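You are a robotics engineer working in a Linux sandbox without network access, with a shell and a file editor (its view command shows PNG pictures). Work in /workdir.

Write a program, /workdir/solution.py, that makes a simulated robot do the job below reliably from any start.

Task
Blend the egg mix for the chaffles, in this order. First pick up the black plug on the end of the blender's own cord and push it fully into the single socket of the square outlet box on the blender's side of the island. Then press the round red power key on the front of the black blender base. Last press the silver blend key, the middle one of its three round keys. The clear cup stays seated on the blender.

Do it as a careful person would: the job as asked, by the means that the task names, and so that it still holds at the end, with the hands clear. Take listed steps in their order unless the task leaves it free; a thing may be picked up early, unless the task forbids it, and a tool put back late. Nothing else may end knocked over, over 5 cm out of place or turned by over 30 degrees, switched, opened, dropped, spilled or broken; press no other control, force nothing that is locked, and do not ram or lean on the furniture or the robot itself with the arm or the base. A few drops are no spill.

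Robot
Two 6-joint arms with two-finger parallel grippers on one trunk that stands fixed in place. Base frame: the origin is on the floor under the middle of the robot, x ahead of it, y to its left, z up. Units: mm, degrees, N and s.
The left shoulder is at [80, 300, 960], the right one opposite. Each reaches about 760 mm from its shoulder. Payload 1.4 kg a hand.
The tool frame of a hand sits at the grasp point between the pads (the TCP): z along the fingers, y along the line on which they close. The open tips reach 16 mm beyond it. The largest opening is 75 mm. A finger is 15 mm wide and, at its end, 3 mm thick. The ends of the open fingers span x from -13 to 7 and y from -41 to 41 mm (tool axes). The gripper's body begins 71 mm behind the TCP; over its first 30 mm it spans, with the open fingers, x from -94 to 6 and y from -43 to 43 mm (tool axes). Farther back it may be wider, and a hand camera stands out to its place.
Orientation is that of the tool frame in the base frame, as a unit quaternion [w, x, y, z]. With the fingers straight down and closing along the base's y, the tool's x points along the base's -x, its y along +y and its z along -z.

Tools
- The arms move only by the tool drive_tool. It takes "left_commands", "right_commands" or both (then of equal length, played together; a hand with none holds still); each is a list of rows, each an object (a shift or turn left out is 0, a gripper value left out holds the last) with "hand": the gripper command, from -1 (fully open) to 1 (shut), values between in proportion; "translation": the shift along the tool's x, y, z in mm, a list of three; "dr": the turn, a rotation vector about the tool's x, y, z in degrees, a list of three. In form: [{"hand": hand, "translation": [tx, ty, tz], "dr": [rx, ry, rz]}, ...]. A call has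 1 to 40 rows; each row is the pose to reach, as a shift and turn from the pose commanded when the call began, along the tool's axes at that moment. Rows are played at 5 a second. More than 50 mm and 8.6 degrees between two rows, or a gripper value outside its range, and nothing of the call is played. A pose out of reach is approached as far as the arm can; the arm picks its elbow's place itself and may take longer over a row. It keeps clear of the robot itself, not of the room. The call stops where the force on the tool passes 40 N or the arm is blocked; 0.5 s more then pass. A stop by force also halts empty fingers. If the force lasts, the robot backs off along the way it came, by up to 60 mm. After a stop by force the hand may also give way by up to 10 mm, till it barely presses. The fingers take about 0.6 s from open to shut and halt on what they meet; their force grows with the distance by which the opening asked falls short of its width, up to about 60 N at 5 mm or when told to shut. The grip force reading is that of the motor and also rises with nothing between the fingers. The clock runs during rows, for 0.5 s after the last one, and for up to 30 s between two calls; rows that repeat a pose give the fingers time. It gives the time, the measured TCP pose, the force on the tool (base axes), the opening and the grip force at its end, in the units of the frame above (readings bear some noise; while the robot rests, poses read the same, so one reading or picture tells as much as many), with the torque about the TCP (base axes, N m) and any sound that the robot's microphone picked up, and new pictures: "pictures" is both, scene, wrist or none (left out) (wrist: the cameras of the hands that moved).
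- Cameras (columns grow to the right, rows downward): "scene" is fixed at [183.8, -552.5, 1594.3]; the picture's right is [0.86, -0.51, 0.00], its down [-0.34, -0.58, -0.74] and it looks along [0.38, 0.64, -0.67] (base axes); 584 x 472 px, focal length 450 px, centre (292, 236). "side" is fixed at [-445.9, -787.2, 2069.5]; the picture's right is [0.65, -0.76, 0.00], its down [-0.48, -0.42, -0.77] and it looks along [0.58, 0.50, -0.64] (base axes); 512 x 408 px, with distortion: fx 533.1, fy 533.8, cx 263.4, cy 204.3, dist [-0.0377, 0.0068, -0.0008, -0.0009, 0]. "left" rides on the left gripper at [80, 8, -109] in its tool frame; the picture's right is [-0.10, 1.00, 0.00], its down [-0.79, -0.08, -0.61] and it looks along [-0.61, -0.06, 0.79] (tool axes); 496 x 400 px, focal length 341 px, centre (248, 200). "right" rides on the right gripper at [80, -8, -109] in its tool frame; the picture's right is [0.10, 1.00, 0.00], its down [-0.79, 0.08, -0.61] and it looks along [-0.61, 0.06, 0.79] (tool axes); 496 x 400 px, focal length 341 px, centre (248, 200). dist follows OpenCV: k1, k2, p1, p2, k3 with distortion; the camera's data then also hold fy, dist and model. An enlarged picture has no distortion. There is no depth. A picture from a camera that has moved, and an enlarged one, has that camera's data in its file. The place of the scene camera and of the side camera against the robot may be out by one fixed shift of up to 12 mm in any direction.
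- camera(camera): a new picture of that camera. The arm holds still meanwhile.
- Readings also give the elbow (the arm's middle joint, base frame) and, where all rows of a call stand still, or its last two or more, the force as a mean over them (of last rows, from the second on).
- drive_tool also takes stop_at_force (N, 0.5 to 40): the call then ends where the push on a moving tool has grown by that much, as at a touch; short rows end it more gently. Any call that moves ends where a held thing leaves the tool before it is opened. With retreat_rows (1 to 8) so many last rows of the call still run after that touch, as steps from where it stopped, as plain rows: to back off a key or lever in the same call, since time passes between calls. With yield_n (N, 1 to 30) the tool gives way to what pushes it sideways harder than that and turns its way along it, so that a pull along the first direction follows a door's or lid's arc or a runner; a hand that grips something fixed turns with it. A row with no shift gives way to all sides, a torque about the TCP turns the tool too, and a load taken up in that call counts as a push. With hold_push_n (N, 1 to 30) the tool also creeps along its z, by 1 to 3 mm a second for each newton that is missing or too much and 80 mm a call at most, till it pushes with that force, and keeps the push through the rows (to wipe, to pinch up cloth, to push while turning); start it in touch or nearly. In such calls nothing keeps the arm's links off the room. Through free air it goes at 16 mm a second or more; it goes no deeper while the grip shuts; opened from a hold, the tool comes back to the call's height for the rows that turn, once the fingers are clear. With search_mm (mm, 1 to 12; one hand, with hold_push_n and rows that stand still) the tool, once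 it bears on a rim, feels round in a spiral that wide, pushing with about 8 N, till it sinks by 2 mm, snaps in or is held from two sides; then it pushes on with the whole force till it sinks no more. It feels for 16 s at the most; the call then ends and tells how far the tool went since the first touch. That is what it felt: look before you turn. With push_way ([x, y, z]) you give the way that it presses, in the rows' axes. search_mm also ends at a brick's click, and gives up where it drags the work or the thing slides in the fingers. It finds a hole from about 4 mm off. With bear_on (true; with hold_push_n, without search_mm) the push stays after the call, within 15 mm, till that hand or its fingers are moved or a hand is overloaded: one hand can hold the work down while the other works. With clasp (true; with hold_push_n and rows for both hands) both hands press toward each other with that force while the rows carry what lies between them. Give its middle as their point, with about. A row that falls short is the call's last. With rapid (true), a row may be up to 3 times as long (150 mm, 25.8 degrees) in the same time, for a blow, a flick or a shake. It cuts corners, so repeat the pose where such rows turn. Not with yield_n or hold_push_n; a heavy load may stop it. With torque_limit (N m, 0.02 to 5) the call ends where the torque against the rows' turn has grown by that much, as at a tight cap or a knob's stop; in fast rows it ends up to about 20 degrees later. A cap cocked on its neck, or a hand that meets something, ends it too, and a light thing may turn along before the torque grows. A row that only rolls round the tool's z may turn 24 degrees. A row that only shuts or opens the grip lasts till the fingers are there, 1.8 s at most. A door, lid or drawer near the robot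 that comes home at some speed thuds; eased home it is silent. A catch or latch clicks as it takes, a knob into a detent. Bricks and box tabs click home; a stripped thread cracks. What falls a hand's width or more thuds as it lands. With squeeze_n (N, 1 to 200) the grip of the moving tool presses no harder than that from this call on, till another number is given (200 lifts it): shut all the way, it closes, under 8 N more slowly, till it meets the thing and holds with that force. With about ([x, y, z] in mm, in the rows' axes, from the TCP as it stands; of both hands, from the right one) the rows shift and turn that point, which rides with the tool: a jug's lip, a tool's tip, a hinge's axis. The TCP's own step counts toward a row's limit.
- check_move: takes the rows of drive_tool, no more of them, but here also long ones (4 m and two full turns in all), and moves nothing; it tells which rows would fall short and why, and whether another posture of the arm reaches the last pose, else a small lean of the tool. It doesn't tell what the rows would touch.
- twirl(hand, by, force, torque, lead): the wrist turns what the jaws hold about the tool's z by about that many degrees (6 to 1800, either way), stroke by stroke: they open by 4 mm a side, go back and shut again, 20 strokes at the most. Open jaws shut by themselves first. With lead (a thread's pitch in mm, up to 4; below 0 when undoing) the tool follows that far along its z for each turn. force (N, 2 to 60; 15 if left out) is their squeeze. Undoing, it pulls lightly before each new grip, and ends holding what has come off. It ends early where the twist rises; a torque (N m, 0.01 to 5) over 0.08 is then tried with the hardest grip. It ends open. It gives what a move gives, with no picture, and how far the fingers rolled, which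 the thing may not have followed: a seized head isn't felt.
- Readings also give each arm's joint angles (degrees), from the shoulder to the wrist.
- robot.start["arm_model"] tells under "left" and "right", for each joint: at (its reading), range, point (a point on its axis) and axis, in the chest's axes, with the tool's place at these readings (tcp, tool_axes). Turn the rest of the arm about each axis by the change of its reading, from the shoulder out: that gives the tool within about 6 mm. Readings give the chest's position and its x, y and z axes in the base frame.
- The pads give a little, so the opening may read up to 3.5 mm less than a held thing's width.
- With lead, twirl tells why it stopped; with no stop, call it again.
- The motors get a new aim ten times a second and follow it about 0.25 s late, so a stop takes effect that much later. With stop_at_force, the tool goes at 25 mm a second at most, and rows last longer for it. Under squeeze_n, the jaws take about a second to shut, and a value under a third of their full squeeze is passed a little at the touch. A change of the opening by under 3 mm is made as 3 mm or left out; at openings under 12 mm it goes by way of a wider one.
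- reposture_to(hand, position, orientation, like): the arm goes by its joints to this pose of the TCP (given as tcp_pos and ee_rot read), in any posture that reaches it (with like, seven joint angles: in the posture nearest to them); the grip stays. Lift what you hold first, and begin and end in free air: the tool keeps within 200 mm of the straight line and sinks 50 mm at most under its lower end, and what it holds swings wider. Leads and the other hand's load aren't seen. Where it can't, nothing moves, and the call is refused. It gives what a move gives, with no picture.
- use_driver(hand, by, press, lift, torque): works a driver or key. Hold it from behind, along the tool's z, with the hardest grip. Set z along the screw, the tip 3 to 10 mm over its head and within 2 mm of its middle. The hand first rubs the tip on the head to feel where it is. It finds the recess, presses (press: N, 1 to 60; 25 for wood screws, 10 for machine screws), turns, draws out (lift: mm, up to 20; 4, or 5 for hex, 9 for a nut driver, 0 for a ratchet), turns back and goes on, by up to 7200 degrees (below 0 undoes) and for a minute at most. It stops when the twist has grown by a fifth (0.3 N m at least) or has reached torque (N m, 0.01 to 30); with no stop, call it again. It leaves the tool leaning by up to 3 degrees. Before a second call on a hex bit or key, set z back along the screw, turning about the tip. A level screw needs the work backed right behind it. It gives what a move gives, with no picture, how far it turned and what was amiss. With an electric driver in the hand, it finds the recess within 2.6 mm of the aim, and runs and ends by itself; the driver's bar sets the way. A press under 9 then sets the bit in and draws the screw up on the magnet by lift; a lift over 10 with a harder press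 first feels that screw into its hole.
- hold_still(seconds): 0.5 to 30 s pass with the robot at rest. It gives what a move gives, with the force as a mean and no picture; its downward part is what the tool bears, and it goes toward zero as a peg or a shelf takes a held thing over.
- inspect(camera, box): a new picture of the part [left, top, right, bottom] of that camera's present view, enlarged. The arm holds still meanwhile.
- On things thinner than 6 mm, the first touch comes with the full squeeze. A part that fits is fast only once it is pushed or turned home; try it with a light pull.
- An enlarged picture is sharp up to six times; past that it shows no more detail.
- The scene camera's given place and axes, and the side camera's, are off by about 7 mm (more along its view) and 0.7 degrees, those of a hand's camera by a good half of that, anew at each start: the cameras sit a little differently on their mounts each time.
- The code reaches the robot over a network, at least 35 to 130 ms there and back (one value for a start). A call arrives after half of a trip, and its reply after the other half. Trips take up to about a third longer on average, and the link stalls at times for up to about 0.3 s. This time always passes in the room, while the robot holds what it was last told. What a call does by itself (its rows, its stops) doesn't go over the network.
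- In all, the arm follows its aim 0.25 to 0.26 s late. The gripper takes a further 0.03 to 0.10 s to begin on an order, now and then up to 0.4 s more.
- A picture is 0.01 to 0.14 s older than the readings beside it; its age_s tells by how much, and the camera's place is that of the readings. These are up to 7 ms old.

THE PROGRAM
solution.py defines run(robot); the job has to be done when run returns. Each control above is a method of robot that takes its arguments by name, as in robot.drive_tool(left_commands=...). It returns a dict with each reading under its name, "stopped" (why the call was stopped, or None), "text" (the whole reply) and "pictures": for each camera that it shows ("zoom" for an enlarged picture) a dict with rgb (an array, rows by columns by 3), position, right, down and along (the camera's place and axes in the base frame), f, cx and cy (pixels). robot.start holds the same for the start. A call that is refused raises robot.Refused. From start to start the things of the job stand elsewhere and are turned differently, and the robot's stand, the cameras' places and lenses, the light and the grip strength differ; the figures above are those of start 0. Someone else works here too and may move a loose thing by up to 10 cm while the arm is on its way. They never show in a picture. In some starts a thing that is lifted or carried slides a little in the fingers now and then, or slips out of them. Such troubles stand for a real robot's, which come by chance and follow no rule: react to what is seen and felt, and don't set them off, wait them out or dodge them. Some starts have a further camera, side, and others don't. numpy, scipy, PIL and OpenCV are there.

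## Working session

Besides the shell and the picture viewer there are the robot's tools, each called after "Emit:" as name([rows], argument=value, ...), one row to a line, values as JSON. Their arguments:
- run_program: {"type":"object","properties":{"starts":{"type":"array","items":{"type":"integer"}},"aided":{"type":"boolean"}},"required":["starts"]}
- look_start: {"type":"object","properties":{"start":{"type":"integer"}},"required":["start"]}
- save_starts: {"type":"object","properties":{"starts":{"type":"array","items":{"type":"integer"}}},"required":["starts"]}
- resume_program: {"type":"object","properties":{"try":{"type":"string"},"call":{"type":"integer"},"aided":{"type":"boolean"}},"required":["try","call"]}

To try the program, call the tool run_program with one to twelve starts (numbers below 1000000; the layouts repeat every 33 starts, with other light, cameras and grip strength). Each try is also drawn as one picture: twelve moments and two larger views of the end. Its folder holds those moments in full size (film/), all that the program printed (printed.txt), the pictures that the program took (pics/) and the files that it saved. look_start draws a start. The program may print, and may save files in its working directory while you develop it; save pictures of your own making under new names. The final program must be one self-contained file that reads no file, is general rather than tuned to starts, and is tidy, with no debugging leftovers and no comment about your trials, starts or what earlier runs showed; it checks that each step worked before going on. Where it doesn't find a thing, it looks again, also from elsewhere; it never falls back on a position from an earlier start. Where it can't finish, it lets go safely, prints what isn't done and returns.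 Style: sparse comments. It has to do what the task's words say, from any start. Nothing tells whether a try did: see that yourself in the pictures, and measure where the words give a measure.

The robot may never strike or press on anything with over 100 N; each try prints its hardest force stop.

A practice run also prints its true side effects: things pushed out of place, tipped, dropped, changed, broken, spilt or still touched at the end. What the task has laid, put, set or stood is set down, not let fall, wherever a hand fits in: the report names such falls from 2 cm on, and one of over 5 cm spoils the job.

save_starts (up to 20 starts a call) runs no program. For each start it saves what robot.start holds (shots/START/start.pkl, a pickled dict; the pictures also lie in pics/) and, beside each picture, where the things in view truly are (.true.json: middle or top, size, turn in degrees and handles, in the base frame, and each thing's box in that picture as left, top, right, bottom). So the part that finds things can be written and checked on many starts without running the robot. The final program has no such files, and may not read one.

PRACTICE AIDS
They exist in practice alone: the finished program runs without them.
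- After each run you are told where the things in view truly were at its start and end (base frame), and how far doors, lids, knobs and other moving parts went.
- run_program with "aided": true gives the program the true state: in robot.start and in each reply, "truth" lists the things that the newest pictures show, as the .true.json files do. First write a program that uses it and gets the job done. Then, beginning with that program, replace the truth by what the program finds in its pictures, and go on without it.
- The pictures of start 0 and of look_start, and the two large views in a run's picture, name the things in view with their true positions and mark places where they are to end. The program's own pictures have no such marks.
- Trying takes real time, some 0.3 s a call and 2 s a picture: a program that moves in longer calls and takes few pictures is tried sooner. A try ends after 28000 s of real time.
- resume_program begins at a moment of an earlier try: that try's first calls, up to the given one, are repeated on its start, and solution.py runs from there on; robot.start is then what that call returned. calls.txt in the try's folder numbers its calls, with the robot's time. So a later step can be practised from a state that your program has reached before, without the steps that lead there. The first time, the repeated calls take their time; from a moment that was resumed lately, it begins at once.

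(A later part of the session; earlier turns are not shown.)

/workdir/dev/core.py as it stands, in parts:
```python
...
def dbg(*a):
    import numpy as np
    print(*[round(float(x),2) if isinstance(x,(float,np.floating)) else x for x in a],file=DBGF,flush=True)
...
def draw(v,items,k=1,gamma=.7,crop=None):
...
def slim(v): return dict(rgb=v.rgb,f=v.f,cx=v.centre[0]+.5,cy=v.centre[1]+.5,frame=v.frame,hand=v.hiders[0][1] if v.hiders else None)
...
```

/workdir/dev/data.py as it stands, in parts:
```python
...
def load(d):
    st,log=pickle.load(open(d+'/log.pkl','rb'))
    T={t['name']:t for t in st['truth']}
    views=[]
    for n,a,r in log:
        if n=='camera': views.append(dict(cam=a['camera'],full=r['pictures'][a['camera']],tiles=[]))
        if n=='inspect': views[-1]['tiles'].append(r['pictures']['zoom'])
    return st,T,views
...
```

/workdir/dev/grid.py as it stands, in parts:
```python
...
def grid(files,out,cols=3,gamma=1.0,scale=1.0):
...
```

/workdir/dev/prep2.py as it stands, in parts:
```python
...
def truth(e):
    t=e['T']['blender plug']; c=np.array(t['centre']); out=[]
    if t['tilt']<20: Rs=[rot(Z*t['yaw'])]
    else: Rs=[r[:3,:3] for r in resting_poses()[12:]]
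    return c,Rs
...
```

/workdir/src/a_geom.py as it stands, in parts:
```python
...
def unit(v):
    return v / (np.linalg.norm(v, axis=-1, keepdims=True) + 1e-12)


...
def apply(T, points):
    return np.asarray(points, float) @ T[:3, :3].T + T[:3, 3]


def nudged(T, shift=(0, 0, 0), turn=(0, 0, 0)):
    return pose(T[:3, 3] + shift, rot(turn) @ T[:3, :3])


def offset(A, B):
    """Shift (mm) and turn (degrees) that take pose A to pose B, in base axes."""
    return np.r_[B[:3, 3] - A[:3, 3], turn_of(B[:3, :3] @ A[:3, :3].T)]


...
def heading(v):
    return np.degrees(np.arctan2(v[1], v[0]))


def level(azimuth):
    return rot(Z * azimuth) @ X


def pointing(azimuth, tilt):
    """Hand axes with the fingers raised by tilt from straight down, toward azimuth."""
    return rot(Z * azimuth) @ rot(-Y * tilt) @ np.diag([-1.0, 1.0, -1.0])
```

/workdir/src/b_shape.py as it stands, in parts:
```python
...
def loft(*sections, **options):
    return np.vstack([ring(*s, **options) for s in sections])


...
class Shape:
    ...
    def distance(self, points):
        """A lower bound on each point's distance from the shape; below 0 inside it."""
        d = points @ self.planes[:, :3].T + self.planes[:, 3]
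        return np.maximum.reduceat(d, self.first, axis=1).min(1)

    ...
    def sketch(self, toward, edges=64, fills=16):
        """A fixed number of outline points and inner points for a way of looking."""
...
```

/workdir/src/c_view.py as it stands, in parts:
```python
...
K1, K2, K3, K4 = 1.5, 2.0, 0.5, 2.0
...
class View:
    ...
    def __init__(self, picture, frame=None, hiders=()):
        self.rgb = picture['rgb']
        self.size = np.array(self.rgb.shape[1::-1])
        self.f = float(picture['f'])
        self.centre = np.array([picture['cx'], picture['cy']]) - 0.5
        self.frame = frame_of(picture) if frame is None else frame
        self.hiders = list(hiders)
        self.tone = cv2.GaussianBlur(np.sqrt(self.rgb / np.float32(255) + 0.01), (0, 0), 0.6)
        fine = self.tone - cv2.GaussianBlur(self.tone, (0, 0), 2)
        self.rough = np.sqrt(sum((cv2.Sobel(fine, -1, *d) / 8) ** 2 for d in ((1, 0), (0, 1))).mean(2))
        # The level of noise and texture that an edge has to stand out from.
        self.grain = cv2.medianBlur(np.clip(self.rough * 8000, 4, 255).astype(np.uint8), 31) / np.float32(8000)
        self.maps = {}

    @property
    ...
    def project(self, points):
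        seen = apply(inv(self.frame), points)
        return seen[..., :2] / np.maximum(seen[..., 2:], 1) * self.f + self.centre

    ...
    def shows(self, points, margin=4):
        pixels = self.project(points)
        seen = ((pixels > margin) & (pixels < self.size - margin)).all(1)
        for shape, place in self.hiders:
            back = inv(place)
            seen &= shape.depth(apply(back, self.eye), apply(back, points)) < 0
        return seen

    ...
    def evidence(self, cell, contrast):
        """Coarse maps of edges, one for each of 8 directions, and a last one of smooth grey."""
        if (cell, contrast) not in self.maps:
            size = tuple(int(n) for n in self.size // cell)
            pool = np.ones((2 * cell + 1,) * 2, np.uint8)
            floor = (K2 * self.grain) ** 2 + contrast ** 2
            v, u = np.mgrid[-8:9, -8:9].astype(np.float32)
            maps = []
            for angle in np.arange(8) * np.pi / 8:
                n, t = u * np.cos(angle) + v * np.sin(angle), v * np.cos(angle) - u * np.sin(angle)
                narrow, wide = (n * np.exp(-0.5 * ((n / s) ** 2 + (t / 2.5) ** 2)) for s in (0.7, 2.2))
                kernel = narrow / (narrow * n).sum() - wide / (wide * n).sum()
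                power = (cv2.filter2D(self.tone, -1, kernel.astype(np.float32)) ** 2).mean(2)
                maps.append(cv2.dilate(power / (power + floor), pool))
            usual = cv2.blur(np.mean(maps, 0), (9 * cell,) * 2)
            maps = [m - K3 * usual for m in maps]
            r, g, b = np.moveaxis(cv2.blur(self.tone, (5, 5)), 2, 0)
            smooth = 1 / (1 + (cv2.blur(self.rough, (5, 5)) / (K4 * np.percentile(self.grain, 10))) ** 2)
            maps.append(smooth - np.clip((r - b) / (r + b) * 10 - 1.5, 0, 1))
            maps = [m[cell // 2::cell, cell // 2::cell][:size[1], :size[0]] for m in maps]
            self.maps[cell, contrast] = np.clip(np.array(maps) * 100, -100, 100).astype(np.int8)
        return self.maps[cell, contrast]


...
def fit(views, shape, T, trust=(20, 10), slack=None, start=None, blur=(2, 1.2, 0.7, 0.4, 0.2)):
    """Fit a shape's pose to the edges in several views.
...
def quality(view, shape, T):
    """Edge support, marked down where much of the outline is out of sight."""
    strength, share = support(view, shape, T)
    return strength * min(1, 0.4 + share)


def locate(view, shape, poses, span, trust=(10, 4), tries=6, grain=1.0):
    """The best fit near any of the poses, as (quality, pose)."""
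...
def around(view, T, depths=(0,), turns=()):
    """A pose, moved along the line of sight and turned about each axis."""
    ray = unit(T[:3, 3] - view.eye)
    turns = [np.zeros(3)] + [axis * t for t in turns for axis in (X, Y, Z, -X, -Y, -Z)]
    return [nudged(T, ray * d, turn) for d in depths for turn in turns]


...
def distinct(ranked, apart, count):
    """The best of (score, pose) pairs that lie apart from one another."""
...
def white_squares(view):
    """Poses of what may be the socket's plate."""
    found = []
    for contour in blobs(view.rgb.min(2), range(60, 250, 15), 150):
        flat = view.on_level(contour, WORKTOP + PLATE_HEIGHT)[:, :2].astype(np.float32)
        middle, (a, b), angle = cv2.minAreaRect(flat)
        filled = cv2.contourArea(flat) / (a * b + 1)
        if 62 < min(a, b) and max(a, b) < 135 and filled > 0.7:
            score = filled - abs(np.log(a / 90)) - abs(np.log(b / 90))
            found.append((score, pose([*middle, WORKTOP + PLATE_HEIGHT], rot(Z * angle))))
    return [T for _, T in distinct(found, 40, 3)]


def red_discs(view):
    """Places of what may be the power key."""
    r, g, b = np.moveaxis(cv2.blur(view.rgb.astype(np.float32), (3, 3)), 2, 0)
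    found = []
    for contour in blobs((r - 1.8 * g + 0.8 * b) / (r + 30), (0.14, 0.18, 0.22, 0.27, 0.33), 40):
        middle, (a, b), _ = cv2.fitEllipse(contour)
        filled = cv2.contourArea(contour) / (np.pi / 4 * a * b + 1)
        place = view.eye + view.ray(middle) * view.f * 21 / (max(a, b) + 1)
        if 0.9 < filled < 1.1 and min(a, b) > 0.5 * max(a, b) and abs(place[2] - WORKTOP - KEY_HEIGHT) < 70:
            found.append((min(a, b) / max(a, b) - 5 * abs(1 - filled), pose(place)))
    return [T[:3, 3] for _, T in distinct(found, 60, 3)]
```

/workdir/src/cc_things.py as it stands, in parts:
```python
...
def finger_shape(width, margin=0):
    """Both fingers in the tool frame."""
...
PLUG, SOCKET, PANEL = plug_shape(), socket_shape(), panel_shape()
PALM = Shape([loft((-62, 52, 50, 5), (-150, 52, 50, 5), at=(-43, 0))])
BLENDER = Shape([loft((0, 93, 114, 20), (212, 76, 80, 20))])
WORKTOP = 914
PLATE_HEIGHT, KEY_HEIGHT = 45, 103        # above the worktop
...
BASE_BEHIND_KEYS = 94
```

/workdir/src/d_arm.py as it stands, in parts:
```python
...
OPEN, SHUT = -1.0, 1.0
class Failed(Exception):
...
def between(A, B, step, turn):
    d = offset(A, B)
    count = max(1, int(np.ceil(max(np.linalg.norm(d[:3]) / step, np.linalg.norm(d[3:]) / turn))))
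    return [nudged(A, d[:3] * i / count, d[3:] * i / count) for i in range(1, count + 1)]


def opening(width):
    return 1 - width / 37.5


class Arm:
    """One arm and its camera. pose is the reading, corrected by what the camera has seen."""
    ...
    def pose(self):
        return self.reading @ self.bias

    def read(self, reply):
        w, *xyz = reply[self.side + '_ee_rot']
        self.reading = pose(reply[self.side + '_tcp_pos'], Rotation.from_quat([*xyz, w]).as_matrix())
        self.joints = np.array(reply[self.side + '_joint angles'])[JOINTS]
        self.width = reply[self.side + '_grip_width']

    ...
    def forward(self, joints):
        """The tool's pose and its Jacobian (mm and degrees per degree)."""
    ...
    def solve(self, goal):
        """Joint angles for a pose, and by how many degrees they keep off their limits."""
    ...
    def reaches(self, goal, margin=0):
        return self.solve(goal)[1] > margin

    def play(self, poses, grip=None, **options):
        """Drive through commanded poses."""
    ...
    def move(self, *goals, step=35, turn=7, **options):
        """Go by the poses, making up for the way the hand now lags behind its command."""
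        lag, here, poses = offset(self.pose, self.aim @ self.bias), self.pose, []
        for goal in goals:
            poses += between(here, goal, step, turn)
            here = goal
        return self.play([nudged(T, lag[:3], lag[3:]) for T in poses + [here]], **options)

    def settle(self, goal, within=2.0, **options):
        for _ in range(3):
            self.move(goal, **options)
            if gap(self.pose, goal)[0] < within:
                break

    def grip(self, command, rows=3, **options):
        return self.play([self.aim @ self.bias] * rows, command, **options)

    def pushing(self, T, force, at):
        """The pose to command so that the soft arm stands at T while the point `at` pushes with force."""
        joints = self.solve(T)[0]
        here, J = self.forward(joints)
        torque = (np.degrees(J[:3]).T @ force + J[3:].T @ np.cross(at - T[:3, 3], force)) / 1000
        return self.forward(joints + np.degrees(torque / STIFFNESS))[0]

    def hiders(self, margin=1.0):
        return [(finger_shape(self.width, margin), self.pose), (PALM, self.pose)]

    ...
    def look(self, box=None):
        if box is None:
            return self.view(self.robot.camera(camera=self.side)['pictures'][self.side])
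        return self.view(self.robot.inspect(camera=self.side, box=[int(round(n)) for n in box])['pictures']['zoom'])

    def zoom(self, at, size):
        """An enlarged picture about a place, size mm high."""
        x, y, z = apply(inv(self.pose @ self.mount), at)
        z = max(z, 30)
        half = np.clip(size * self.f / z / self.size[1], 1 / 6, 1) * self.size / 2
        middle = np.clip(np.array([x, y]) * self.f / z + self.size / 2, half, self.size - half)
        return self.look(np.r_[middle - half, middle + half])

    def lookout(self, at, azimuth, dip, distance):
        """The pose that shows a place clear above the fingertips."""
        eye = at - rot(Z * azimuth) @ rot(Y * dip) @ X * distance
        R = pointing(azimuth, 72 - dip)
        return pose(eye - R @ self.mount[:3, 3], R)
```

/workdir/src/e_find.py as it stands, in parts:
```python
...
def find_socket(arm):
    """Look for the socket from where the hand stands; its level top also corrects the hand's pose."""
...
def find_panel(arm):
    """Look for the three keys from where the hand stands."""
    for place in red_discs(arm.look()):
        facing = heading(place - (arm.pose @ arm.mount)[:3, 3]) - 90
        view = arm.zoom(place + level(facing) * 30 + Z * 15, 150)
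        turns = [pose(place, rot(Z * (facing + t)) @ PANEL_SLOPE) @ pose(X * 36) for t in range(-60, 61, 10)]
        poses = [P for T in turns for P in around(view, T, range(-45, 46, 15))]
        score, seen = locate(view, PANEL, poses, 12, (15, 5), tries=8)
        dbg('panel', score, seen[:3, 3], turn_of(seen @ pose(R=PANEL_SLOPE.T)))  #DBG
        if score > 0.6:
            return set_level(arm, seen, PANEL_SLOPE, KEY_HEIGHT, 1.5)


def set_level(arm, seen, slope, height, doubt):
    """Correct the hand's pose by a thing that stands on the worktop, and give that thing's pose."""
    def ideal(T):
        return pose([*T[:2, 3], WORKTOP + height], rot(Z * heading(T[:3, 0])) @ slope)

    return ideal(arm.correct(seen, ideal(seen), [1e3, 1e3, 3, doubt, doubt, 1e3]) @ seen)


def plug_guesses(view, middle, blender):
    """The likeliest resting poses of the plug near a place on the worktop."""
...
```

View /workdir/view/a.png

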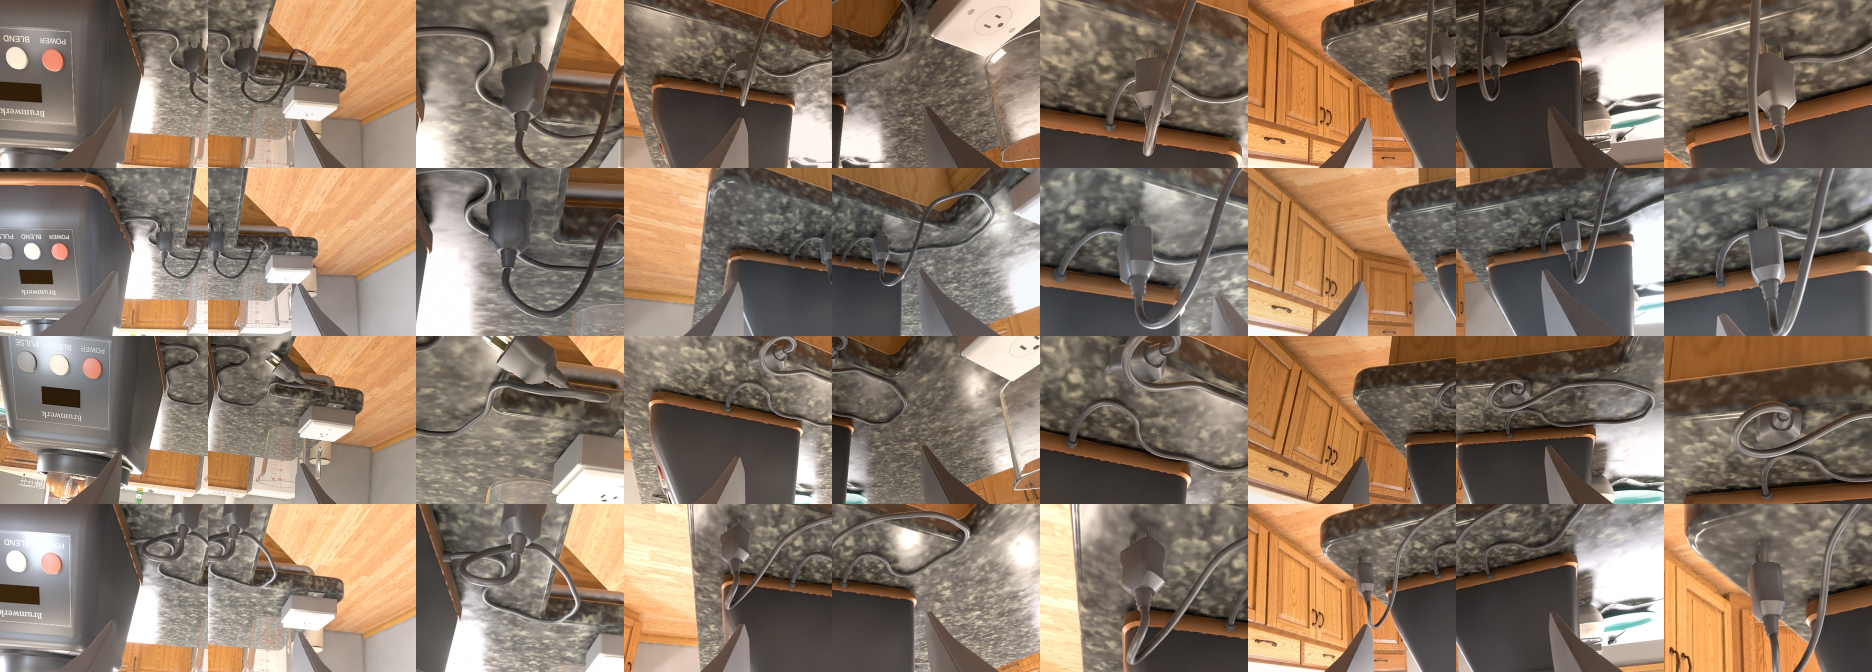

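```bash
cd /workdir; python - <<'E'
s=open('src/d_arm.py').read()
i=s.index('    def lookout(')
s=s[:i]+'''    def lookouts(self, at, azimuth, dip, distance):
        """Poses in reach that show a place clear of the fingers, the nearest to the wish first."""
        changes = itertools.product((0, -10, 10, -20, 20), (0, -5, -10, -15), (0, 30, 60, 100, 150))
        for turn, flatter, farther in sorted(changes, key=lambda c: abs(c[0]) / 7 - c[1] / 5 + c[2] / 40):
            eye = at - rot(Z * (azimuth + turn)) @ rot(Y * (dip + flatter)) @ X * (distance + farther)
            R = pointing(azimuth + turn, 66 - dip - flatter)
            T = pose(eye - R @ self.mount[:3, 3], R)
            if self.reaches(T, 3):
                yield T
'''
open('src/d_arm.py','w').write(s)
s=open('src/cc_things.py').read()
s=s.replace('''BLENDER = ''','''HAND = np.vstack([PALM.corners, loft((-90, 20, 24, 8), (-130, 20, 24, 8), at=(82, 0), steps=2),
                  loft((-150, 35, 35, 35), (-230, 35, 35, 35), steps=3)])
BLENDER = ''')
open('src/cc_things.py','w').write(s)
s=open('src/e_find.py').read()
s=s.replace('''        view = arm.zoom(place + level(facing) * 30 + Z * 15, 150)
''','''        view = arm.zoom(place + level(facing) * 30 + Z * 15, 150)
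        place = min(red_discs(view), key=lambda p: np.linalg.norm(p - place), default=place)
''')
s=s.replace("range(-45, 46, 15)","range(-30, 31, 10)").replace("if score > 0.6:\n            return set_level(arm, seen, PANEL","if score > 0.75:\n            return set_level(arm, seen, PANEL")
s=s.replace('''    found = []
    for score, T in sorted(ranked, key=lambda r: -r[0])[:14]:
        T = fit([view], PLUG, T, (15, 8))[0]
        found.append((quality(view, PLUG, T), T, score))
    return found
''','''    found = []
    for score, T in sorted(ranked, key=lambda r: -r[0])[:12]:
        T = fit([view], PLUG, T, (15, 8))[0]
        found.append((likeness(view, T), T))
    return found


def likeness(view, T):
    """How well the plug at T explains a picture: sharp edges round a smooth, grey inside."""
    inner = apply(T, PLUG.sketch(T[:3, :3].T @ unit(apply(T, PLUG.middle) - view.eye))[2])
    inner = inner[view.shows(inner)]
    if len(inner) < 4:
        return 0.0
    u, v = view.project(inner).round().astype(int).T
    return quality(view, PLUG, T) - 0.5 * max(0, 0.6 - view.plain[v, u].mean())


def follow(view, shape, T, span=10, trust=(8, 4), enough=0.75):
    """Fit a shape that is expected near T; gives (quality, pose)."""
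    near = fit([view], shape, T, trust)[0]
    found = [(quality(view, shape, near) if gap(T, near)[1] < 3 * trust[1] else 0.0, near)]
    if found[0][0] < enough:
        found.append(locate(view, shape, around(view, T, (-span, 0, span), (trust[1], 2 * trust[1])), span, trust))
    return max(found, key=lambda f: f[0])
''')
open('src/e_find.py','w').write(s)
s=open('src/c_view.py').read()
s=s.replace('''        self.maps = {}
''','''        r, _, b = np.moveaxis(cv2.blur(self.tone, (5, 5)), 2, 0)
        smooth = 1 / (1 + (cv2.blur(self.rough, (5, 5)) / (K4 * np.percentile(self.grain, 10))) ** 2)
        self.plain = smooth - np.clip((r - b) / (r + b) * 10 - 1.5, 0, 1)
        self.maps = {}
''')
i=s.index("            r, g, b = np.moveaxis(cv2.blur(self.tone"); j=s.index("            maps = [m[cell // 2")
s=s[:i]+"            maps.append(self.plain)\n"+s[j:]
open('src/c_view.py','w').write(s)
E
cat > src/f_job.py <<'E'
# ----------------------------------------------------------------- the job

PIN_TIPS = -19 * Z
FINGERTIP = np.array([1, 0, 16.0])
HIGH = WORKTOP + 165


def backed(T, back, up=0):
    return nudged(T, Z * up - T[:3, 2] * back)


class Job:
    def __init__(self, robot):
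        self.robot = robot
        self.left, self.right = Arm(robot, 'left'), Arm(robot, 'right')
        self.socket = self.panel = self.blender = None
        self.held = None            # the plug's pose in the left hand

    def clearance(self, T, width=75):
        """The room between a hand at T and the worktop or the blender."""
        points = apply(T, np.vstack([HAND, finger_shape(width).corners]))
        room = points[:, 2].min() - WORKTOP
        if self.blender is not None:
            room = min(room, BLENDER.distance(apply(inv(self.blender), points)).min())
        return room

    def travel(self, arm, goal):
        """Go to a pose by a way above the things on the worktop."""
        ways = [goal]
        if np.linalg.norm((goal - arm.pose)[:2, 3]) > 40:
            ways[:0] = [nudged(T, Z * (HIGH - T[2, 3])) for T in (arm.pose, goal) if T[2, 3] < HIGH - 20]
        arm.move(*ways, step=45, turn=8)

    def go_look(self, arm, at, azimuth, dip, distance):
        for T in arm.lookouts(at, azimuth, dip, distance):
            if T[2, 3] > HIGH - 40 and self.clearance(T) > 50:
                self.travel(arm, T)
                return True
        return False

    def park(self, arm):
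        side = np.sign(arm.points[0, 1])
        self.travel(arm, pose([380, side * 290, HIGH + 20], pointing(0, 35)))

    def survey(self):
        for arm in (self.left, self.right):
            x, y, _ = arm.pose[:3, 3]
            arm.move(pose([min(x - 20, 350), y, HIGH], pointing(0, 25)), step=45, grip=OPEN)
        for y, azimuth in ((310, 0), (420, 15), (200, -15), (310, -25)):
            if self.socket is None and self.go_look(self.left, np.array([600, y, WORKTOP + PLATE_HEIGHT]), azimuth, 38, 340):
                self.socket = find_socket(self.left)
        if self.socket is None:
            raise Failed('the socket was not found')
        for y, azimuth in ((-110, 32), (-30, 45), (-200, 15), (-110, 50)):
            if self.panel is None and self.go_look(self.right, np.array([650, y, WORKTOP + KEY_HEIGHT]), azimuth, 18, 330):
                self.panel = find_panel(self.right)
        if self.panel is None:
            raise Failed('the keys were not found')
        turn = rot(Z * heading(self.panel[:3, 0]))
        self.blender = pose([*self.panel[:2, 3], WORKTOP], turn) @ pose(Y * BASE_BEHIND_KEYS)
        tr('survey', self)  #DBG

    def find_plug(self):
        """Search the worktop beside the blender from one lookout after another."""
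        middle = apply(self.blender, [-165, -15, 25])
        ahead = heading(self.blender[:3, 0])
        for arm, turn, dip in ((self.left, 15, 38), (self.right, 92, 30), (self.left, -15, 30), (self.left, 45, 38),
                               (self.right, 75, 38), (self.left, 0, 45)):
            if not self.go_look(arm, middle, ahead + turn, dip, 340):
                continue
            guesses = []
            for box in ([0, 0, 0.57, 0.57], [0.43, 0, 1, 0.57]):
                view = arm.look(np.tile(arm.size, 2) * box)
                guesses += plug_guesses(view, middle, self.blender)
                keep('tile', view, middle=middle, blender=self.blender)  #DBG
            for score, guess in distinct(guesses, 25, 2):
                if score > 0.55:
                    view = arm.zoom(apply(guess, PLUG.middle), 110)
                    _, plug = follow(view, PLUG, guess, 6, (10, 6), 0.9)
                    tr(f'guess {arm.side} {score:.2f} {likeness(view, plug):.2f}', self, plug, view)  #DBG
                    if likeness(view, plug) > 0.78:
                        if arm is self.right:
                            self.park(arm)
                        return plug
            if arm is self.right:
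                self.park(arm)
        raise Failed('the plug was not found')

    def seat_for(self, held):
        """The better of the two ways to seat a plug that is held so: (reach to spare, pose of the plug)."""
        seats = [self.socket @ pose(R=rot(Z * half)) for half in (0, 180)]
        spare = [min(self.left.solve(nudged(S, Z * up) @ inv(held))[1] for up in (0, 45)) for S in seats]
        return max(spare), seats[int(np.argmax(spare))]

    def grasp_for(self, plug):
        """The left hand's pose, in the plug's frame, from which the plug can be seated."""
        options = []
        for quarter, tilt in itertools.product(range(0, 360, 90), (50, 55, 60, 65)):
            if abs(heading((plug[:3, :3] @ pointing(quarter, tilt))[:, 2]) + 25) > 90:
                continue
            at_socket = self.seat_for(inv(pose(Z * 19, pointing(quarter, tilt))))[0]
            for skew in (0, -10, 10, -20, 20, -30, 30):
                grasp = pose(Z * 19, pointing(quarter + skew, tilt))
                hand = plug @ grasp
                spare = min(self.left.solve(T)[1] for T in (hand, backed(hand, 60, 15)))
                room = self.clearance(hand, 66)
                worth = min(spare, 10) + min(at_socket, 14) + min(room, 15) - abs(skew) * 0.5 - abs(tilt - 55) * 0.2
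                if min(spare, at_socket) > 1 and room > 2:
                    options.append((worth, grasp, (quarter, tilt, skew, round(spare), round(at_socket), round(room))))
        best = max(options, key=lambda o: o[0], default=None)
        dbg('grasp', best and best[2])  #DBG
        return best and best[1]

    def see_plug(self, arm, plug, span=10, trust=(8, 5), size=110):
        view = arm.zoom(apply(plug, PLUG.middle), size)
        score, seen = follow(view, PLUG, plug, span, trust)
        tr(f'see {arm.side} {score:.2f}', self, seen, view)  #DBG
        return seen if score > 0.55 else None

    def pick(self, plug, grasp):
        """Close in on the plug, looking again at each stage, and grip it."""
        arm = self.left
        self.travel(arm, backed(plug @ grasp, 75, 20))
        for span, back, up in ((20, 35, 3), (8, 0, 0), (5, 0, 0)):
            plug = self.see_plug(arm, plug, span)
            if plug is None:
                arm.move(backed(arm.pose, 50, 30))
                return False
            if gap(arm.pose, plug @ grasp)[0] > 2.5:
                arm.settle(backed(plug @ grasp, back, up), 3, step=15, grip=opening(66))
        arm.grip(SHUT)
        tr(f'shut {arm.width}', self)  #DBG
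        if arm.width < 12:
            arm.move(backed(arm.pose, 50, 30), grip=OPEN)
            return False
        self.held = inv(pose(grasp[:3, 3], pointing(90 * round(heading(grasp[:3, 2]) / 90), np.degrees(np.arccos(-grasp[2, 2])))))
        arm.settle(nudged(arm.pose, Z * 65), 8, step=15)
        return self.check_hold()

    def check_hold(self):
        arm = self.left
        plug = self.see_plug(arm, arm.pose @ self.held, 8, (5, 8)) if arm.width > 12 else None
        self.held = None if plug is None else inv(arm.pose) @ plug
        return plug is not None

    def see_both(self, span=6):
        """The held plug and the socket in one picture; gives the plug's pose in the socket's frame."""
        arm = self.left
        plug = arm.pose @ self.held
        view = arm.zoom((self.socket[:3, 3] + plug[:3, 3]) / 2 + Z * 12, 80 + plug[2, 3] - self.socket[2, 3])
        plug_score, plug = follow(view, PLUG, plug, 5, (3, 4), 0.6)
        view.hiders.append((PLUG, plug))
        score, socket = follow(view, SOCKET, self.socket, span, (6, 2), 0.65)
        view.hiders.pop()  #DBG
        tr(f'both {plug_score:.2f} {score:.2f}', self, self.socket @ inv(socket) @ plug, view, [(PLUG, plug), (SOCKET, socket)])  #DBG
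        if min(score, plug_score) < 0.4:
            return None
        self.held = inv(arm.pose) @ plug
        arm.bias = inv(arm.reading) @ self.socket @ inv(socket) @ arm.pose
        return inv(socket) @ plug

    def creep(self, aim):
        """Come to a command with every joint turning one way, so that friction acts alike each time."""
        arm = self.left
        joints = arm.solve(aim)[0]
        arm.play([arm.forward(joints + np.array([2, -2.5, -2.5, 3, 3, 3]) * k)[0] for k in (1, 1, 0.75, 0.5, 0.25, 0.1, 0, 0)])

    def line_up(self, seat):
        arm = self.left
        for height in (32, 23, 23, 23, 23, 23, 23, 23):
            if self.see_both(14 if height > 30 else 6) is None:
                return False
            plug, goal = arm.pose @ self.held, nudged(seat, Z * height)
            miss = apply(plug, PIN_TIPS) - apply(goal, PIN_TIPS)
            if height < 30 and np.linalg.norm(miss[:2]) < 0.8 and abs(miss[2]) < 3.5 and gap(plug, goal)[1] < 2:
                return True
            self.creep(goal @ inv(plug) @ arm.aim @ arm.bias)
        return True

    def insert(self):
        arm = self.left
        seat = self.seat_for(self.held)[1]
        arm.settle(nudged(seat, Z * 50) @ inv(self.held), 8)
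        for _ in range(4):
            if not self.line_up(seat):
                return False
            plug = arm.pose @ self.held
            start, height = arm.aim @ arm.bias, plug[2, 3] - seat[2, 3]

            def pressing(force, down):
                return arm.pushing(nudged(start, -Z * down), -Z * force, apply(plug, PIN_TIPS) - Z * down)

            arm.play([pressing(0, d) for d in np.linspace(1, 8, 5)] + [pressing(f, 8 + f) for f in np.linspace(1, 7, 6)]
                     + [pressing(2, 14)] * 2)
            tr('entered', self)  #DBG
            if (arm.pose @ self.held)[2, 3] - seat[2, 3] < 14:
                break
            arm.play(between(arm.aim @ arm.bias, nudged(start, Z * 8), 10, 3))
        else:
            return False
        for force in (27, 31, 35, 38):
            forces = np.r_[np.linspace(4, force, 12), force, np.linspace(force, 1, 10), 1]
            reply = arm.play([pressing(f, height - 2) for f in forces])
            where = self.see_both()
            dbg('pushed', force, reply.get('heard'))  #DBG
            if where is not None and where[2, 3] < 1.5:
                return True
        return False

    def let_go(self):
        arm = self.left
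        arm.grip(opening(60))
        self.held = None
        arm.move(backed(arm.pose, 45, 5), backed(arm.pose, 80, 40), step=15)

    def press(self, across):
        """Press the key that lies so far to the right of the middle one."""
        arm = self.right
        options = []
        for turn, tilt in itertools.product((0, -10, 10, -20, -30), (66, 60, 72, 54)):
            R = pointing(heading(-self.panel[:3, 2]) + turn, tilt)
            T = pose(apply(self.panel, X * across) - R @ FINGERTIP, R)
            spare = min(arm.solve(backed(T, back))[1] for back in (-20, 60))
            options.append((min(spare, 10) - 0.2 * abs(turn) - 0.2 * abs(tilt - 66), T))
        touch = inv(self.panel) @ max(options, key=lambda o: o[0])[1]
        arm.grip(SHUT, 1)
        arm.move(backed(self.panel @ touch, 60))
        for back in (25, 15, 15):
            view = arm.zoom(apply(self.panel, Y * 5), 120)
            score, seen = follow(view, PANEL, self.panel, 12, (8, 3))
            tr(f'panel {score:.2f} {offset(self.panel, seen)} {apply(inv(seen) @ arm.pose, FINGERTIP)}', self, None, view, [(PANEL, seen)])  #DBG
            arm.bias = inv(arm.reading) @ self.panel @ inv(seen) @ arm.pose
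            arm.settle(backed(self.panel @ touch, back))
        start = arm.pose
        for depth in (25, 32):  #DBG
            reply = arm.move(backed(start, -depth), step=5)
            tr(f'press {depth} {reply.get("heard")} {reply["right_wrist_force"]} {apply(inv(self.panel) @ arm.pose, FINGERTIP)}', self)  #DBG
            if reply.get('heard'):
                break
        reply = arm.move(backed(start, 45), step=15)
        view = arm.zoom(apply(self.panel, Y * 15), 120)
        tr(f'after {reply.get("heard")}', self, None, view, [(PANEL, self.panel)])  #DBG

    def plug_in(self):
        for _ in range(4):
            plug = self.find_plug()
            grasp = self.grasp_for(plug) if plug[2, 2] > 0.9 else None
            if grasp is None:
                raise Failed('the plug cannot be gripped')
            if self.pick(plug, grasp):
                break
        else:
            raise Failed('the plug could not be picked up')
        if not self.insert():
            raise Failed('the plug is not in')
        self.let_go()
        self.park(self.left)


def run(robot):
    job = Job(robot)
    try:
        job.survey()
        job.plug_in()
        job.press(-36)
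        job.press(0)
        job.park(job.right)
    except Failed as why:
        print('Not done:', why)
E
cat >> dev/core.py <<'E'
KEPT=[]; SHOTS=[]
def keep(tag,view,**k): KEPT.append(dict(tag=tag,view=slim(view),width=75,truth=dict(ROBOT.truth),**k))
def tr(tag,job,plug=None,view=None,items=None):
    T=job.robot.truth; t=T.get('blender plug'); s=''
    if tag=='survey' and t:
        s=f"S {job.socket[:2,3]-T['socket']['centre'][:2]} {heading(job.socket[:3,0]):.1f} K {job.panel[:2,3]-T['blend key']['handles'][0][:2]} {heading(job.panel[:3,0]):.1f}"
    elif tag.startswith(('press','after')) and t: s=str([T[k]['now'] for k in('power key','blend key','pulse key') if k in T])
    elif tag.startswith('panel'): pass
    else:
        if plug is not None:
            c=apply(plug,Z*14.5); s=f"at {c} yaw {heading(plug[:3,0]):.0f} tilt {np.degrees(np.arccos(plug[2,2])):.0f}"
            if tag.startswith('both'): s=f"rel {apply(inv(job.socket),plug[:3,3])} yaw {heading(plug[:3,0])-heading(job.socket[:3,0]):.1f} lean {np.degrees(job.socket[:3,:3].T@plug[:3,2])[:2]}"
        if t:
            c=np.array(t['centre'])
            if tag.startswith(('both','entered')): c=rot(Z*45)@(c-T['socket']['centre']-Z*25.5)
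            s+=f" | true {c} {t['yaw']} {t['tilt']}"
    dbg(f'{job.robot.clock:.0f}s',f'#{len(SHOTS)}' if view is not None else '',tag,s)
    if view is not None:
        im=draw(view,items or [(PLUG,plug)],k=.62); cv2.putText(im,f'{len(SHOTS)} {tag[:24]}',(2,12),0,.42,(0,255,255),1); SHOTS.append(im)
        KEPT.append(dict(tag=tag,view=slim(view),plug=plug,items=[T_ for _,T_ in items or []],truth=dict(T),width=(job.left.width,job.right.width)))
def main(robot,body=None):
    global DBGF,ROBOT
    from rec import Rec
    from grid import grid
    DBGF=open('dbg.txt','w'); ROBOT=Rec(robot)
    try: (body or run)(ROBOT)
    finally:
        if SHOTS: grid(SHOTS,'shots.png',6)
        pickle.dump(KEPT,open('kept.pkl','wb'))
        dbg('cpu',_t.process_time(),'real',_t.time()-_t0,'heard',ROBOT.heard)
E
cat > dev/rec.py <<'E'
import pickle
class Rec:
    """wraps robot; logs calls"""
    def __init__(s,r):
        s.r=r; s.start=dict(r.start); s.log=[]; s.Refused=r.Refused; s.truth={}; s.clock=0; s.heard=[]
        if 'arm_model' not in s.start:
            st=pickle.load(open('/workdir/shots/0/start.pkl','rb'))
            s.start['arm_model']=st['arm_model']
        s.note(s.start)
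    def note(s,r):
        for t in r.get('truth',[]) or []: s.truth[t['name']]=t
        s.clock=r.get('clock',s.clock)
        if r.get('heard'): s.heard.append((s.clock,r['heard']))
    def __getattr__(s,n):
        f=getattr(s.r,n)
        def g(**k):
            r=f(**k); s.note(r); return r
        return g
E
cat > dev/devsol.py <<'E'
import sys; sys.path.insert(0,'/workdir/dev')
import core
run=core.main
E
cp dev/devsol.py solution.py; python -c "import solution"
```

```text
(no output)
```

Emit:
run_program(starts=[1,2,13], aided=true)

```text
start 1: the program ran to its end; ended at 107 s after 83 calls; force stops 0; side effects: none; picture: runs/014_start1/film.png
truly, at the start (base frame, mm): blender plug middle [625.0, 89.0, 947.0], turned -90.0 degrees; socket middle [589.0, 313.0, 948.0], turned 135.0 degrees; power key middle [620.0, -86.0, 1016.0], slid to -0.0 (shut 0.0, open 2.0); blend key middle [647.0, -110.0, 1016.0], slid to -0.0 (shut 0.0, open 2.0); blender cord middle [667.0, 132.0, 937.0]; measuring jug middle [712.0, 387.0, 986.0], turned 135.0 degrees; pulse key middle [674.0, -134.0, 1016.0], slid to -0.0 (shut 0.0, open 2.0); blender base middle [704.0, -38.0, 1020.0], turned 139.0 degrees
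truly, at the end (base frame, mm): blender plug middle [589.0, 313.0, 974.0], turned -45.0 degrees; socket middle [589.0, 313.0, 948.0], turned 135.0 degrees; power key middle [620.0, -86.0, 1016.0], slid to -0.0 (shut 0.0, open 2.0); blend key middle [647.0, -110.0, 1016.0], slid to -0.0 (shut 0.0, open 2.0); blender cord middle [650.0, 201.0, 947.0]; pulse key middle [674.0, -134.0, 1016.0], slid to -0.0 (shut 0.0, open 2.0); measuring jug middle [712.0, 387.0, 986.0], turned 135.0 degrees; blender lid middle [721.0, -25.0, 1107.0], turned 139.0 degrees; blender base middle [705.0, -39.0, 1020.0], turned 139.0 degrees; blender cup middle [721.0, -25.0, 1195.0], turned 139.0 degrees
truly, parts that move: power key slides from 0 (shut) to 2 (open) mm: -0 at the start, -0 to 2 on the way, -0 at the end; blend key slides from 0 (shut) to 2 (open) mm: -0 at the start, -0 to 2 on the way, -0 at the end; pulse key slides from 0 (shut) to 2 (open) mm: -0 at the start, -0 to -0 on the way, -0 at the end

start 2: the program ran to its end; ended at 62 s after 41 calls; force stops 0; side effects: none; picture: runs/014_start2/film.png
truly, at the start (base frame, mm): blender plug middle [597.0, 56.0, 947.0], turned -122.0 degrees; socket middle [589.0, 313.0, 948.0], turned 135.0 degrees; power key middle [620.0, -86.0, 1016.0], slid to -0.0 (shut 0.0, open 2.0); blend key middle [647.0, -110.0, 1016.0], slid to -0.0 (shut 0.0, open 2.0); blender cord middle [659.0, 114.0, 937.0]; measuring jug middle [712.0, 387.0, 986.0], turned 135.0 degrees; pulse key middle [674.0, -134.0, 1016.0], slid to -0.0 (shut 0.0, open 2.0); blender base middle [704.0, -38.0, 1020.0], turned 139.0 degrees
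truly, at the end (base frame, mm): blender plug middle [614.0, 47.0, 939.0], turned -116.0 degrees; socket middle [589.0, 313.0, 948.0], turned 135.0 degrees; power key middle [620.0, -86.0, 1016.0], slid to -0.0 (shut 0.0, open 2.0); blend key middle [647.0, -110.0, 1016.0], slid to -0.0 (shut 0.0, open 2.0); blender cord middle [669.0, 108.0, 932.0]; blender lid middle [721.0, -25.0, 1107.0], turned 139.0 degrees; blender base middle [704.0, -38.0, 1020.0], turned 139.0 degrees; pulse key middle [674.0, -134.0, 1016.0], slid to -0.0 (shut 0.0, open 2.0); blender cup middle [721.0, -25.0, 1195.0], turned 139.0 degrees
truly, parts that move: power key slides from 0 (shut) to 2 (open) mm: -0 at the start, -0 to -0 on the way, -0 at the end; blend key slides from 0 (shut) to 2 (open) mm: -0 at the start, -0 to -0 on the way, -0 at the end; pulse key slides from 0 (shut) to 2 (open) mm: -0 at the start, -0 to -0 on the way, -0 at the end
Not done: the plug cannot be gripped

start 13: the program ran to its end; ended at 19 s after 12 calls; force stops 0; side effects: none; picture: runs/014_start13/film.png
truly, at the start (base frame, mm): blender plug middle [669.0, 80.0, 947.0], turned -31.0 degrees; socket middle [660.0, 313.0, 948.0], turned 135.0 degrees; power key middle [691.0, -86.0, 1016.0], slid to -0.0 (shut 0.0, open 2.0); blend key middle [718.0, -110.0, 1016.0], slid to -0.0 (shut 0.0, open 2.0); blender cord middle [685.0, 137.0, 936.0]; pulse key middle [745.0, -134.0, 1016.0], slid to -0.0 (shut 0.0, open 2.0); measuring jug middle [783.0, 387.0, 986.0], turned 135.0 degrees
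truly, at the end (base frame, mm): blender plug middle [669.0, 80.0, 947.0], turned -31.0 degrees; socket middle [660.0, 313.0, 948.0], turned 135.0 degrees; power key middle [691.0, -86.0, 1016.0], slid to -0.0 (shut 0.0, open 2.0); blend key middle [718.0, -110.0, 1016.0], slid to -0.0 (shut 0.0, open 2.0); blender cord middle [685.0, 137.0, 936.0]; pulse key middle [745.0, -134.0, 1016.0], slid to -0.0 (shut 0.0, open 2.0); blender lid middle [792.0, -25.0, 1107.0], turned 139.0 degrees; blender base middle [775.0, -38.0, 1020.0], turned 139.0 degrees; blender cup middle [792.0, -25.0, 1195.0], turned 139.0 degrees; measuring jug middle [783.0, 387.0, 986.0], turned 135.0 degrees
truly, parts that move: power key slides from 0 (shut) to 2 (open) mm: -0 at the start, -0 to -0 on the way, -0 at the end; blend key slides from 0 (shut) to 2 (open) mm: -0 at the start, -0 to -0 on the way, -0 at the end; pulse key slides from 0 (shut) to 2 (open) mm: -0 at the start, -0 to -0 on the way, -0 at the end
Not done: the plug cannot be gripped
```

```bash
cd /workdir; tail -n 60 runs/014_*/dbg.txt
```

```text
==> runs/014_start1/dbg.txt <==
calib left 0.91 [ 1.6  1.4 -1.7  0.1  0.1 -0. ]
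calib right 0.93 [-1.6  2.  -3.3  0.1  0.1 -0.1]
socket 0.98 0.98 [586.8 314.2 953. ] [ -1.3   1.  -43.4]
panel 0.97 [ 646.2 -109.5 1030.3] [  0.6  -0.5 -41.4]
9s  survey S [1.6 3.3] -43.4 K [-1.7  1.5] -41.4
12s #0 guess left 0.70 0.78 at [626.7  93.7 947.2] yaw 91 tilt 3 | true [625.  89. 947.] -90.0 3
12s #1 guess left 0.59 0.55 at [588.1  69.7 952.2] yaw -143 tilt 73 | true [625.  89. 947.] -90.0 3
21s #2 guess right 0.68 0.67 at [540.3 177.2 975.6] yaw -21 tilt 82 | true [625.  89. 947.] -90.0 3
21s #3 guess right 0.68 0.84 at [630.2  97.5 946.2] yaw 91 tilt 4 | true [625.  89. 947.] -90.0 3
grasp (270, 50, 0, 48, 31, 8)
33s #4 see left 0.84 at [627.   90.6 948.4] yaw 91 tilt 4 | true [625.  89. 947.] -90.0 3
36s #5 see left 0.86 at [629.5  91.  945.6] yaw 90 tilt 3 | true [625.  89. 947.] -90.0 3
38s #6 see left 0.86 at [634.6  89.2 946.3] yaw 91 tilt 7 | true [631.  87. 948.] -90.0 6
42s  shut 28.8  | true [644.  84. 947.] -89.0 20
45s #7 see left 0.82 at [638.3  90.  956.8] yaw 87 tilt 18 | true [637.  87. 959.] -89.0 20
49s #8 both 0.81 0.89 rel [-0.9 -5.5 48.1] yaw 186.5 lean [-0.1  2.1] | true [-1.4 -4.2 47.5] -39.0 3
51s #9 both 0.83 0.63 rel [-4.4  6.4 47.6] yaw 182.5 lean [-0.7 -1.6] | true [-6.4  2.1 49.5] -45.0 1
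54s #10 both 0.86 0.72 rel [-2.7 -2.4 25.5] yaw 178.2 lean [-0.5  0.8] | true [-2.8 -1.4 25.5] -47.0 1
57s #11 both 0.86 0.79 rel [-0.5 -1.1 22.9] yaw 178.9 lean [-0.1 -0.2] | true [-0.7 -0.7 23.5] -46.0 0
59s #12 both 0.84 0.82 rel [-0.   0.4 21.3] yaw 180.4 lean [0.2 0.3] | true [ 0.   0.  21.5] -44.0 1
62s  entered  | true [-0.7  0.7  6.5] -45.0 1
68s #13 both 0.63 0.89 rel [0.1 0.1 0. ] yaw 180.6 lean [0.3 0.4] | true [0.  0.  0.5] -45.0 1
pushed 27 snap
79s #14 panel 0.96 [-1.3  1.5  2.3  0.1 -0.2  0.6] [-34.5  -2.6  63.2] 
82s #15 panel 0.94 [-0.5  0.3  0.7  0.3 -0.1  0.2] [-34.    1.1  21.4] 
85s #16 panel 0.92 [-0.3  0.1  0.2  0.  -0.   0.1] [-34.6   3.7  13.7] 
90s  press 25 None [-6.9, -2.6, -1.4] [-38.8  -1.1  -3.8] [0.6, -0.0, -0.0]
91s  press 32 click [-14.7, -6.1, 1.9] [-39.   -1.8  -6.7] [2.0, -0.0, -0.0]
93s #17 after None [-0.0, -0.0, -0.0]
95s #18 panel 0.93 [ 2.2 -3.8 -1.6 -0.6  0.1 -0.5] [-4.7 10.1 66.1] 
98s #19 panel 0.95 [-1.6  3.4  0.4 -0.1  0.2 -0. ] [ 4.5 -0.3 26.1] 
100s #20 panel 0.95 [ 0.7 -1.4 -0.3  0.2 -0.1 -0.1] [-0.7  1.5 13.8] 
103s  press 25 click [-8.1, -2.2, -0.8] [-0.7 -1.9 -4.9] [-0.0, 2.0, -0.0]
105s #21 after None [-0.0, -0.0, -0.0]
cpu 24.62 real 209.04 heard [(67.8, 'snap'), (91.4, 'click'), (103.0, 'click')]

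==> runs/014_start13/dbg.txt <==
calib left 0.93 [-4.8 -0.2 -5.8 -0.   0.1  0. ]
calib right 0.94 [-1.6 -1.4 -4.   0.1  0.1 -0.1]
socket 0.96 0.96 [662.3 312.2 964.6] [  0.1  -0.9 -45.2]
panel 0.96 [ 716.1 -109.8 1001.7] [  1.5  -0.4 -42.1]
9s  survey S [ 0.  -0.3] -45.2 K [2.  1.7] -42.1
13s #0 guess left 0.73 0.88 at [667.3  74.4 950.3] yaw 148 tilt 2 | true [669.  80. 947.] -31.0 1
grasp None
cpu 12.28 real 39.83 heard []

==> runs/014_start2/dbg.txt <==
calib left 0.94 [ 1.4  0.  -0.2  0.1  0.1 -0. ]
calib right 0.96 [-1.6 -2.3  1.6 -0.   0.1  0. ]
socket 0.97 0.97 [601.  307.6 977.1] [  2.   -3.8 -47.2]
panel 0.97 [ 644.1 -107.1 1029.7] [  1.    0.8 -40.8]
9s  survey S [ 1.7 -6.2] -47.2 K [-2.8  2.7] -40.8
12s #0 guess left 0.71 0.86 at [590.8  42.6 952.7] yaw 55 tilt 4 | true [597.  56. 947.] -122.0 5
grasp (270, 55, 0, 63, 41, 20)
23s #1 see left 0.90 at [595.   50.5 960. ] yaw 56 tilt 3 | true [597.  56. 947.] -122.0 5
26s #2 see left 0.90 at [594.6  49.8 959.3] yaw 55 tilt 4 | true [597.  56. 947.] -122.0 5
29s #3 see left 0.48 at [595.6  47.  960.4] yaw 54 tilt 10 | true [614.  47. 939.] -116.0 45
33s #4 guess left 0.71 0.72 at [644.  12. 921.] yaw 45 tilt 26 | true [614.  47. 939.] -116.0 45
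33s #5 guess left 0.64 0.55 at [476.6   6.6 936.7] yaw -99 tilt 61 | true [614.  47. 939.] -116.0 45
40s #6 guess right 0.67 0.75 at [621.   59.3 933.5] yaw 72 tilt 53 | true [614.  47. 939.] -116.0 45
40s #7 guess right 0.57 0.51 at [484.9  -0.4 928.2] yaw -50 tilt 65 | true [614.  47. 939.] -116.0 45
50s #8 guess left 0.60 0.66 at [500.9 133.4 955.1] yaw -119 tilt 57 | true [614.  47. 939.] -116.0 45
50s #9 guess left 0.58 0.60 at [517.   83.2 915.7] yaw -141 tilt 67 | true [614.  47. 939.] -116.0 45
57s #10 guess left 0.64 0.79 at [606.6  21.6 936.6] yaw 62 tilt 47 | true [614.  47. 939.] -116.0 45
cpu 35.39 real 118.49 heard []
```

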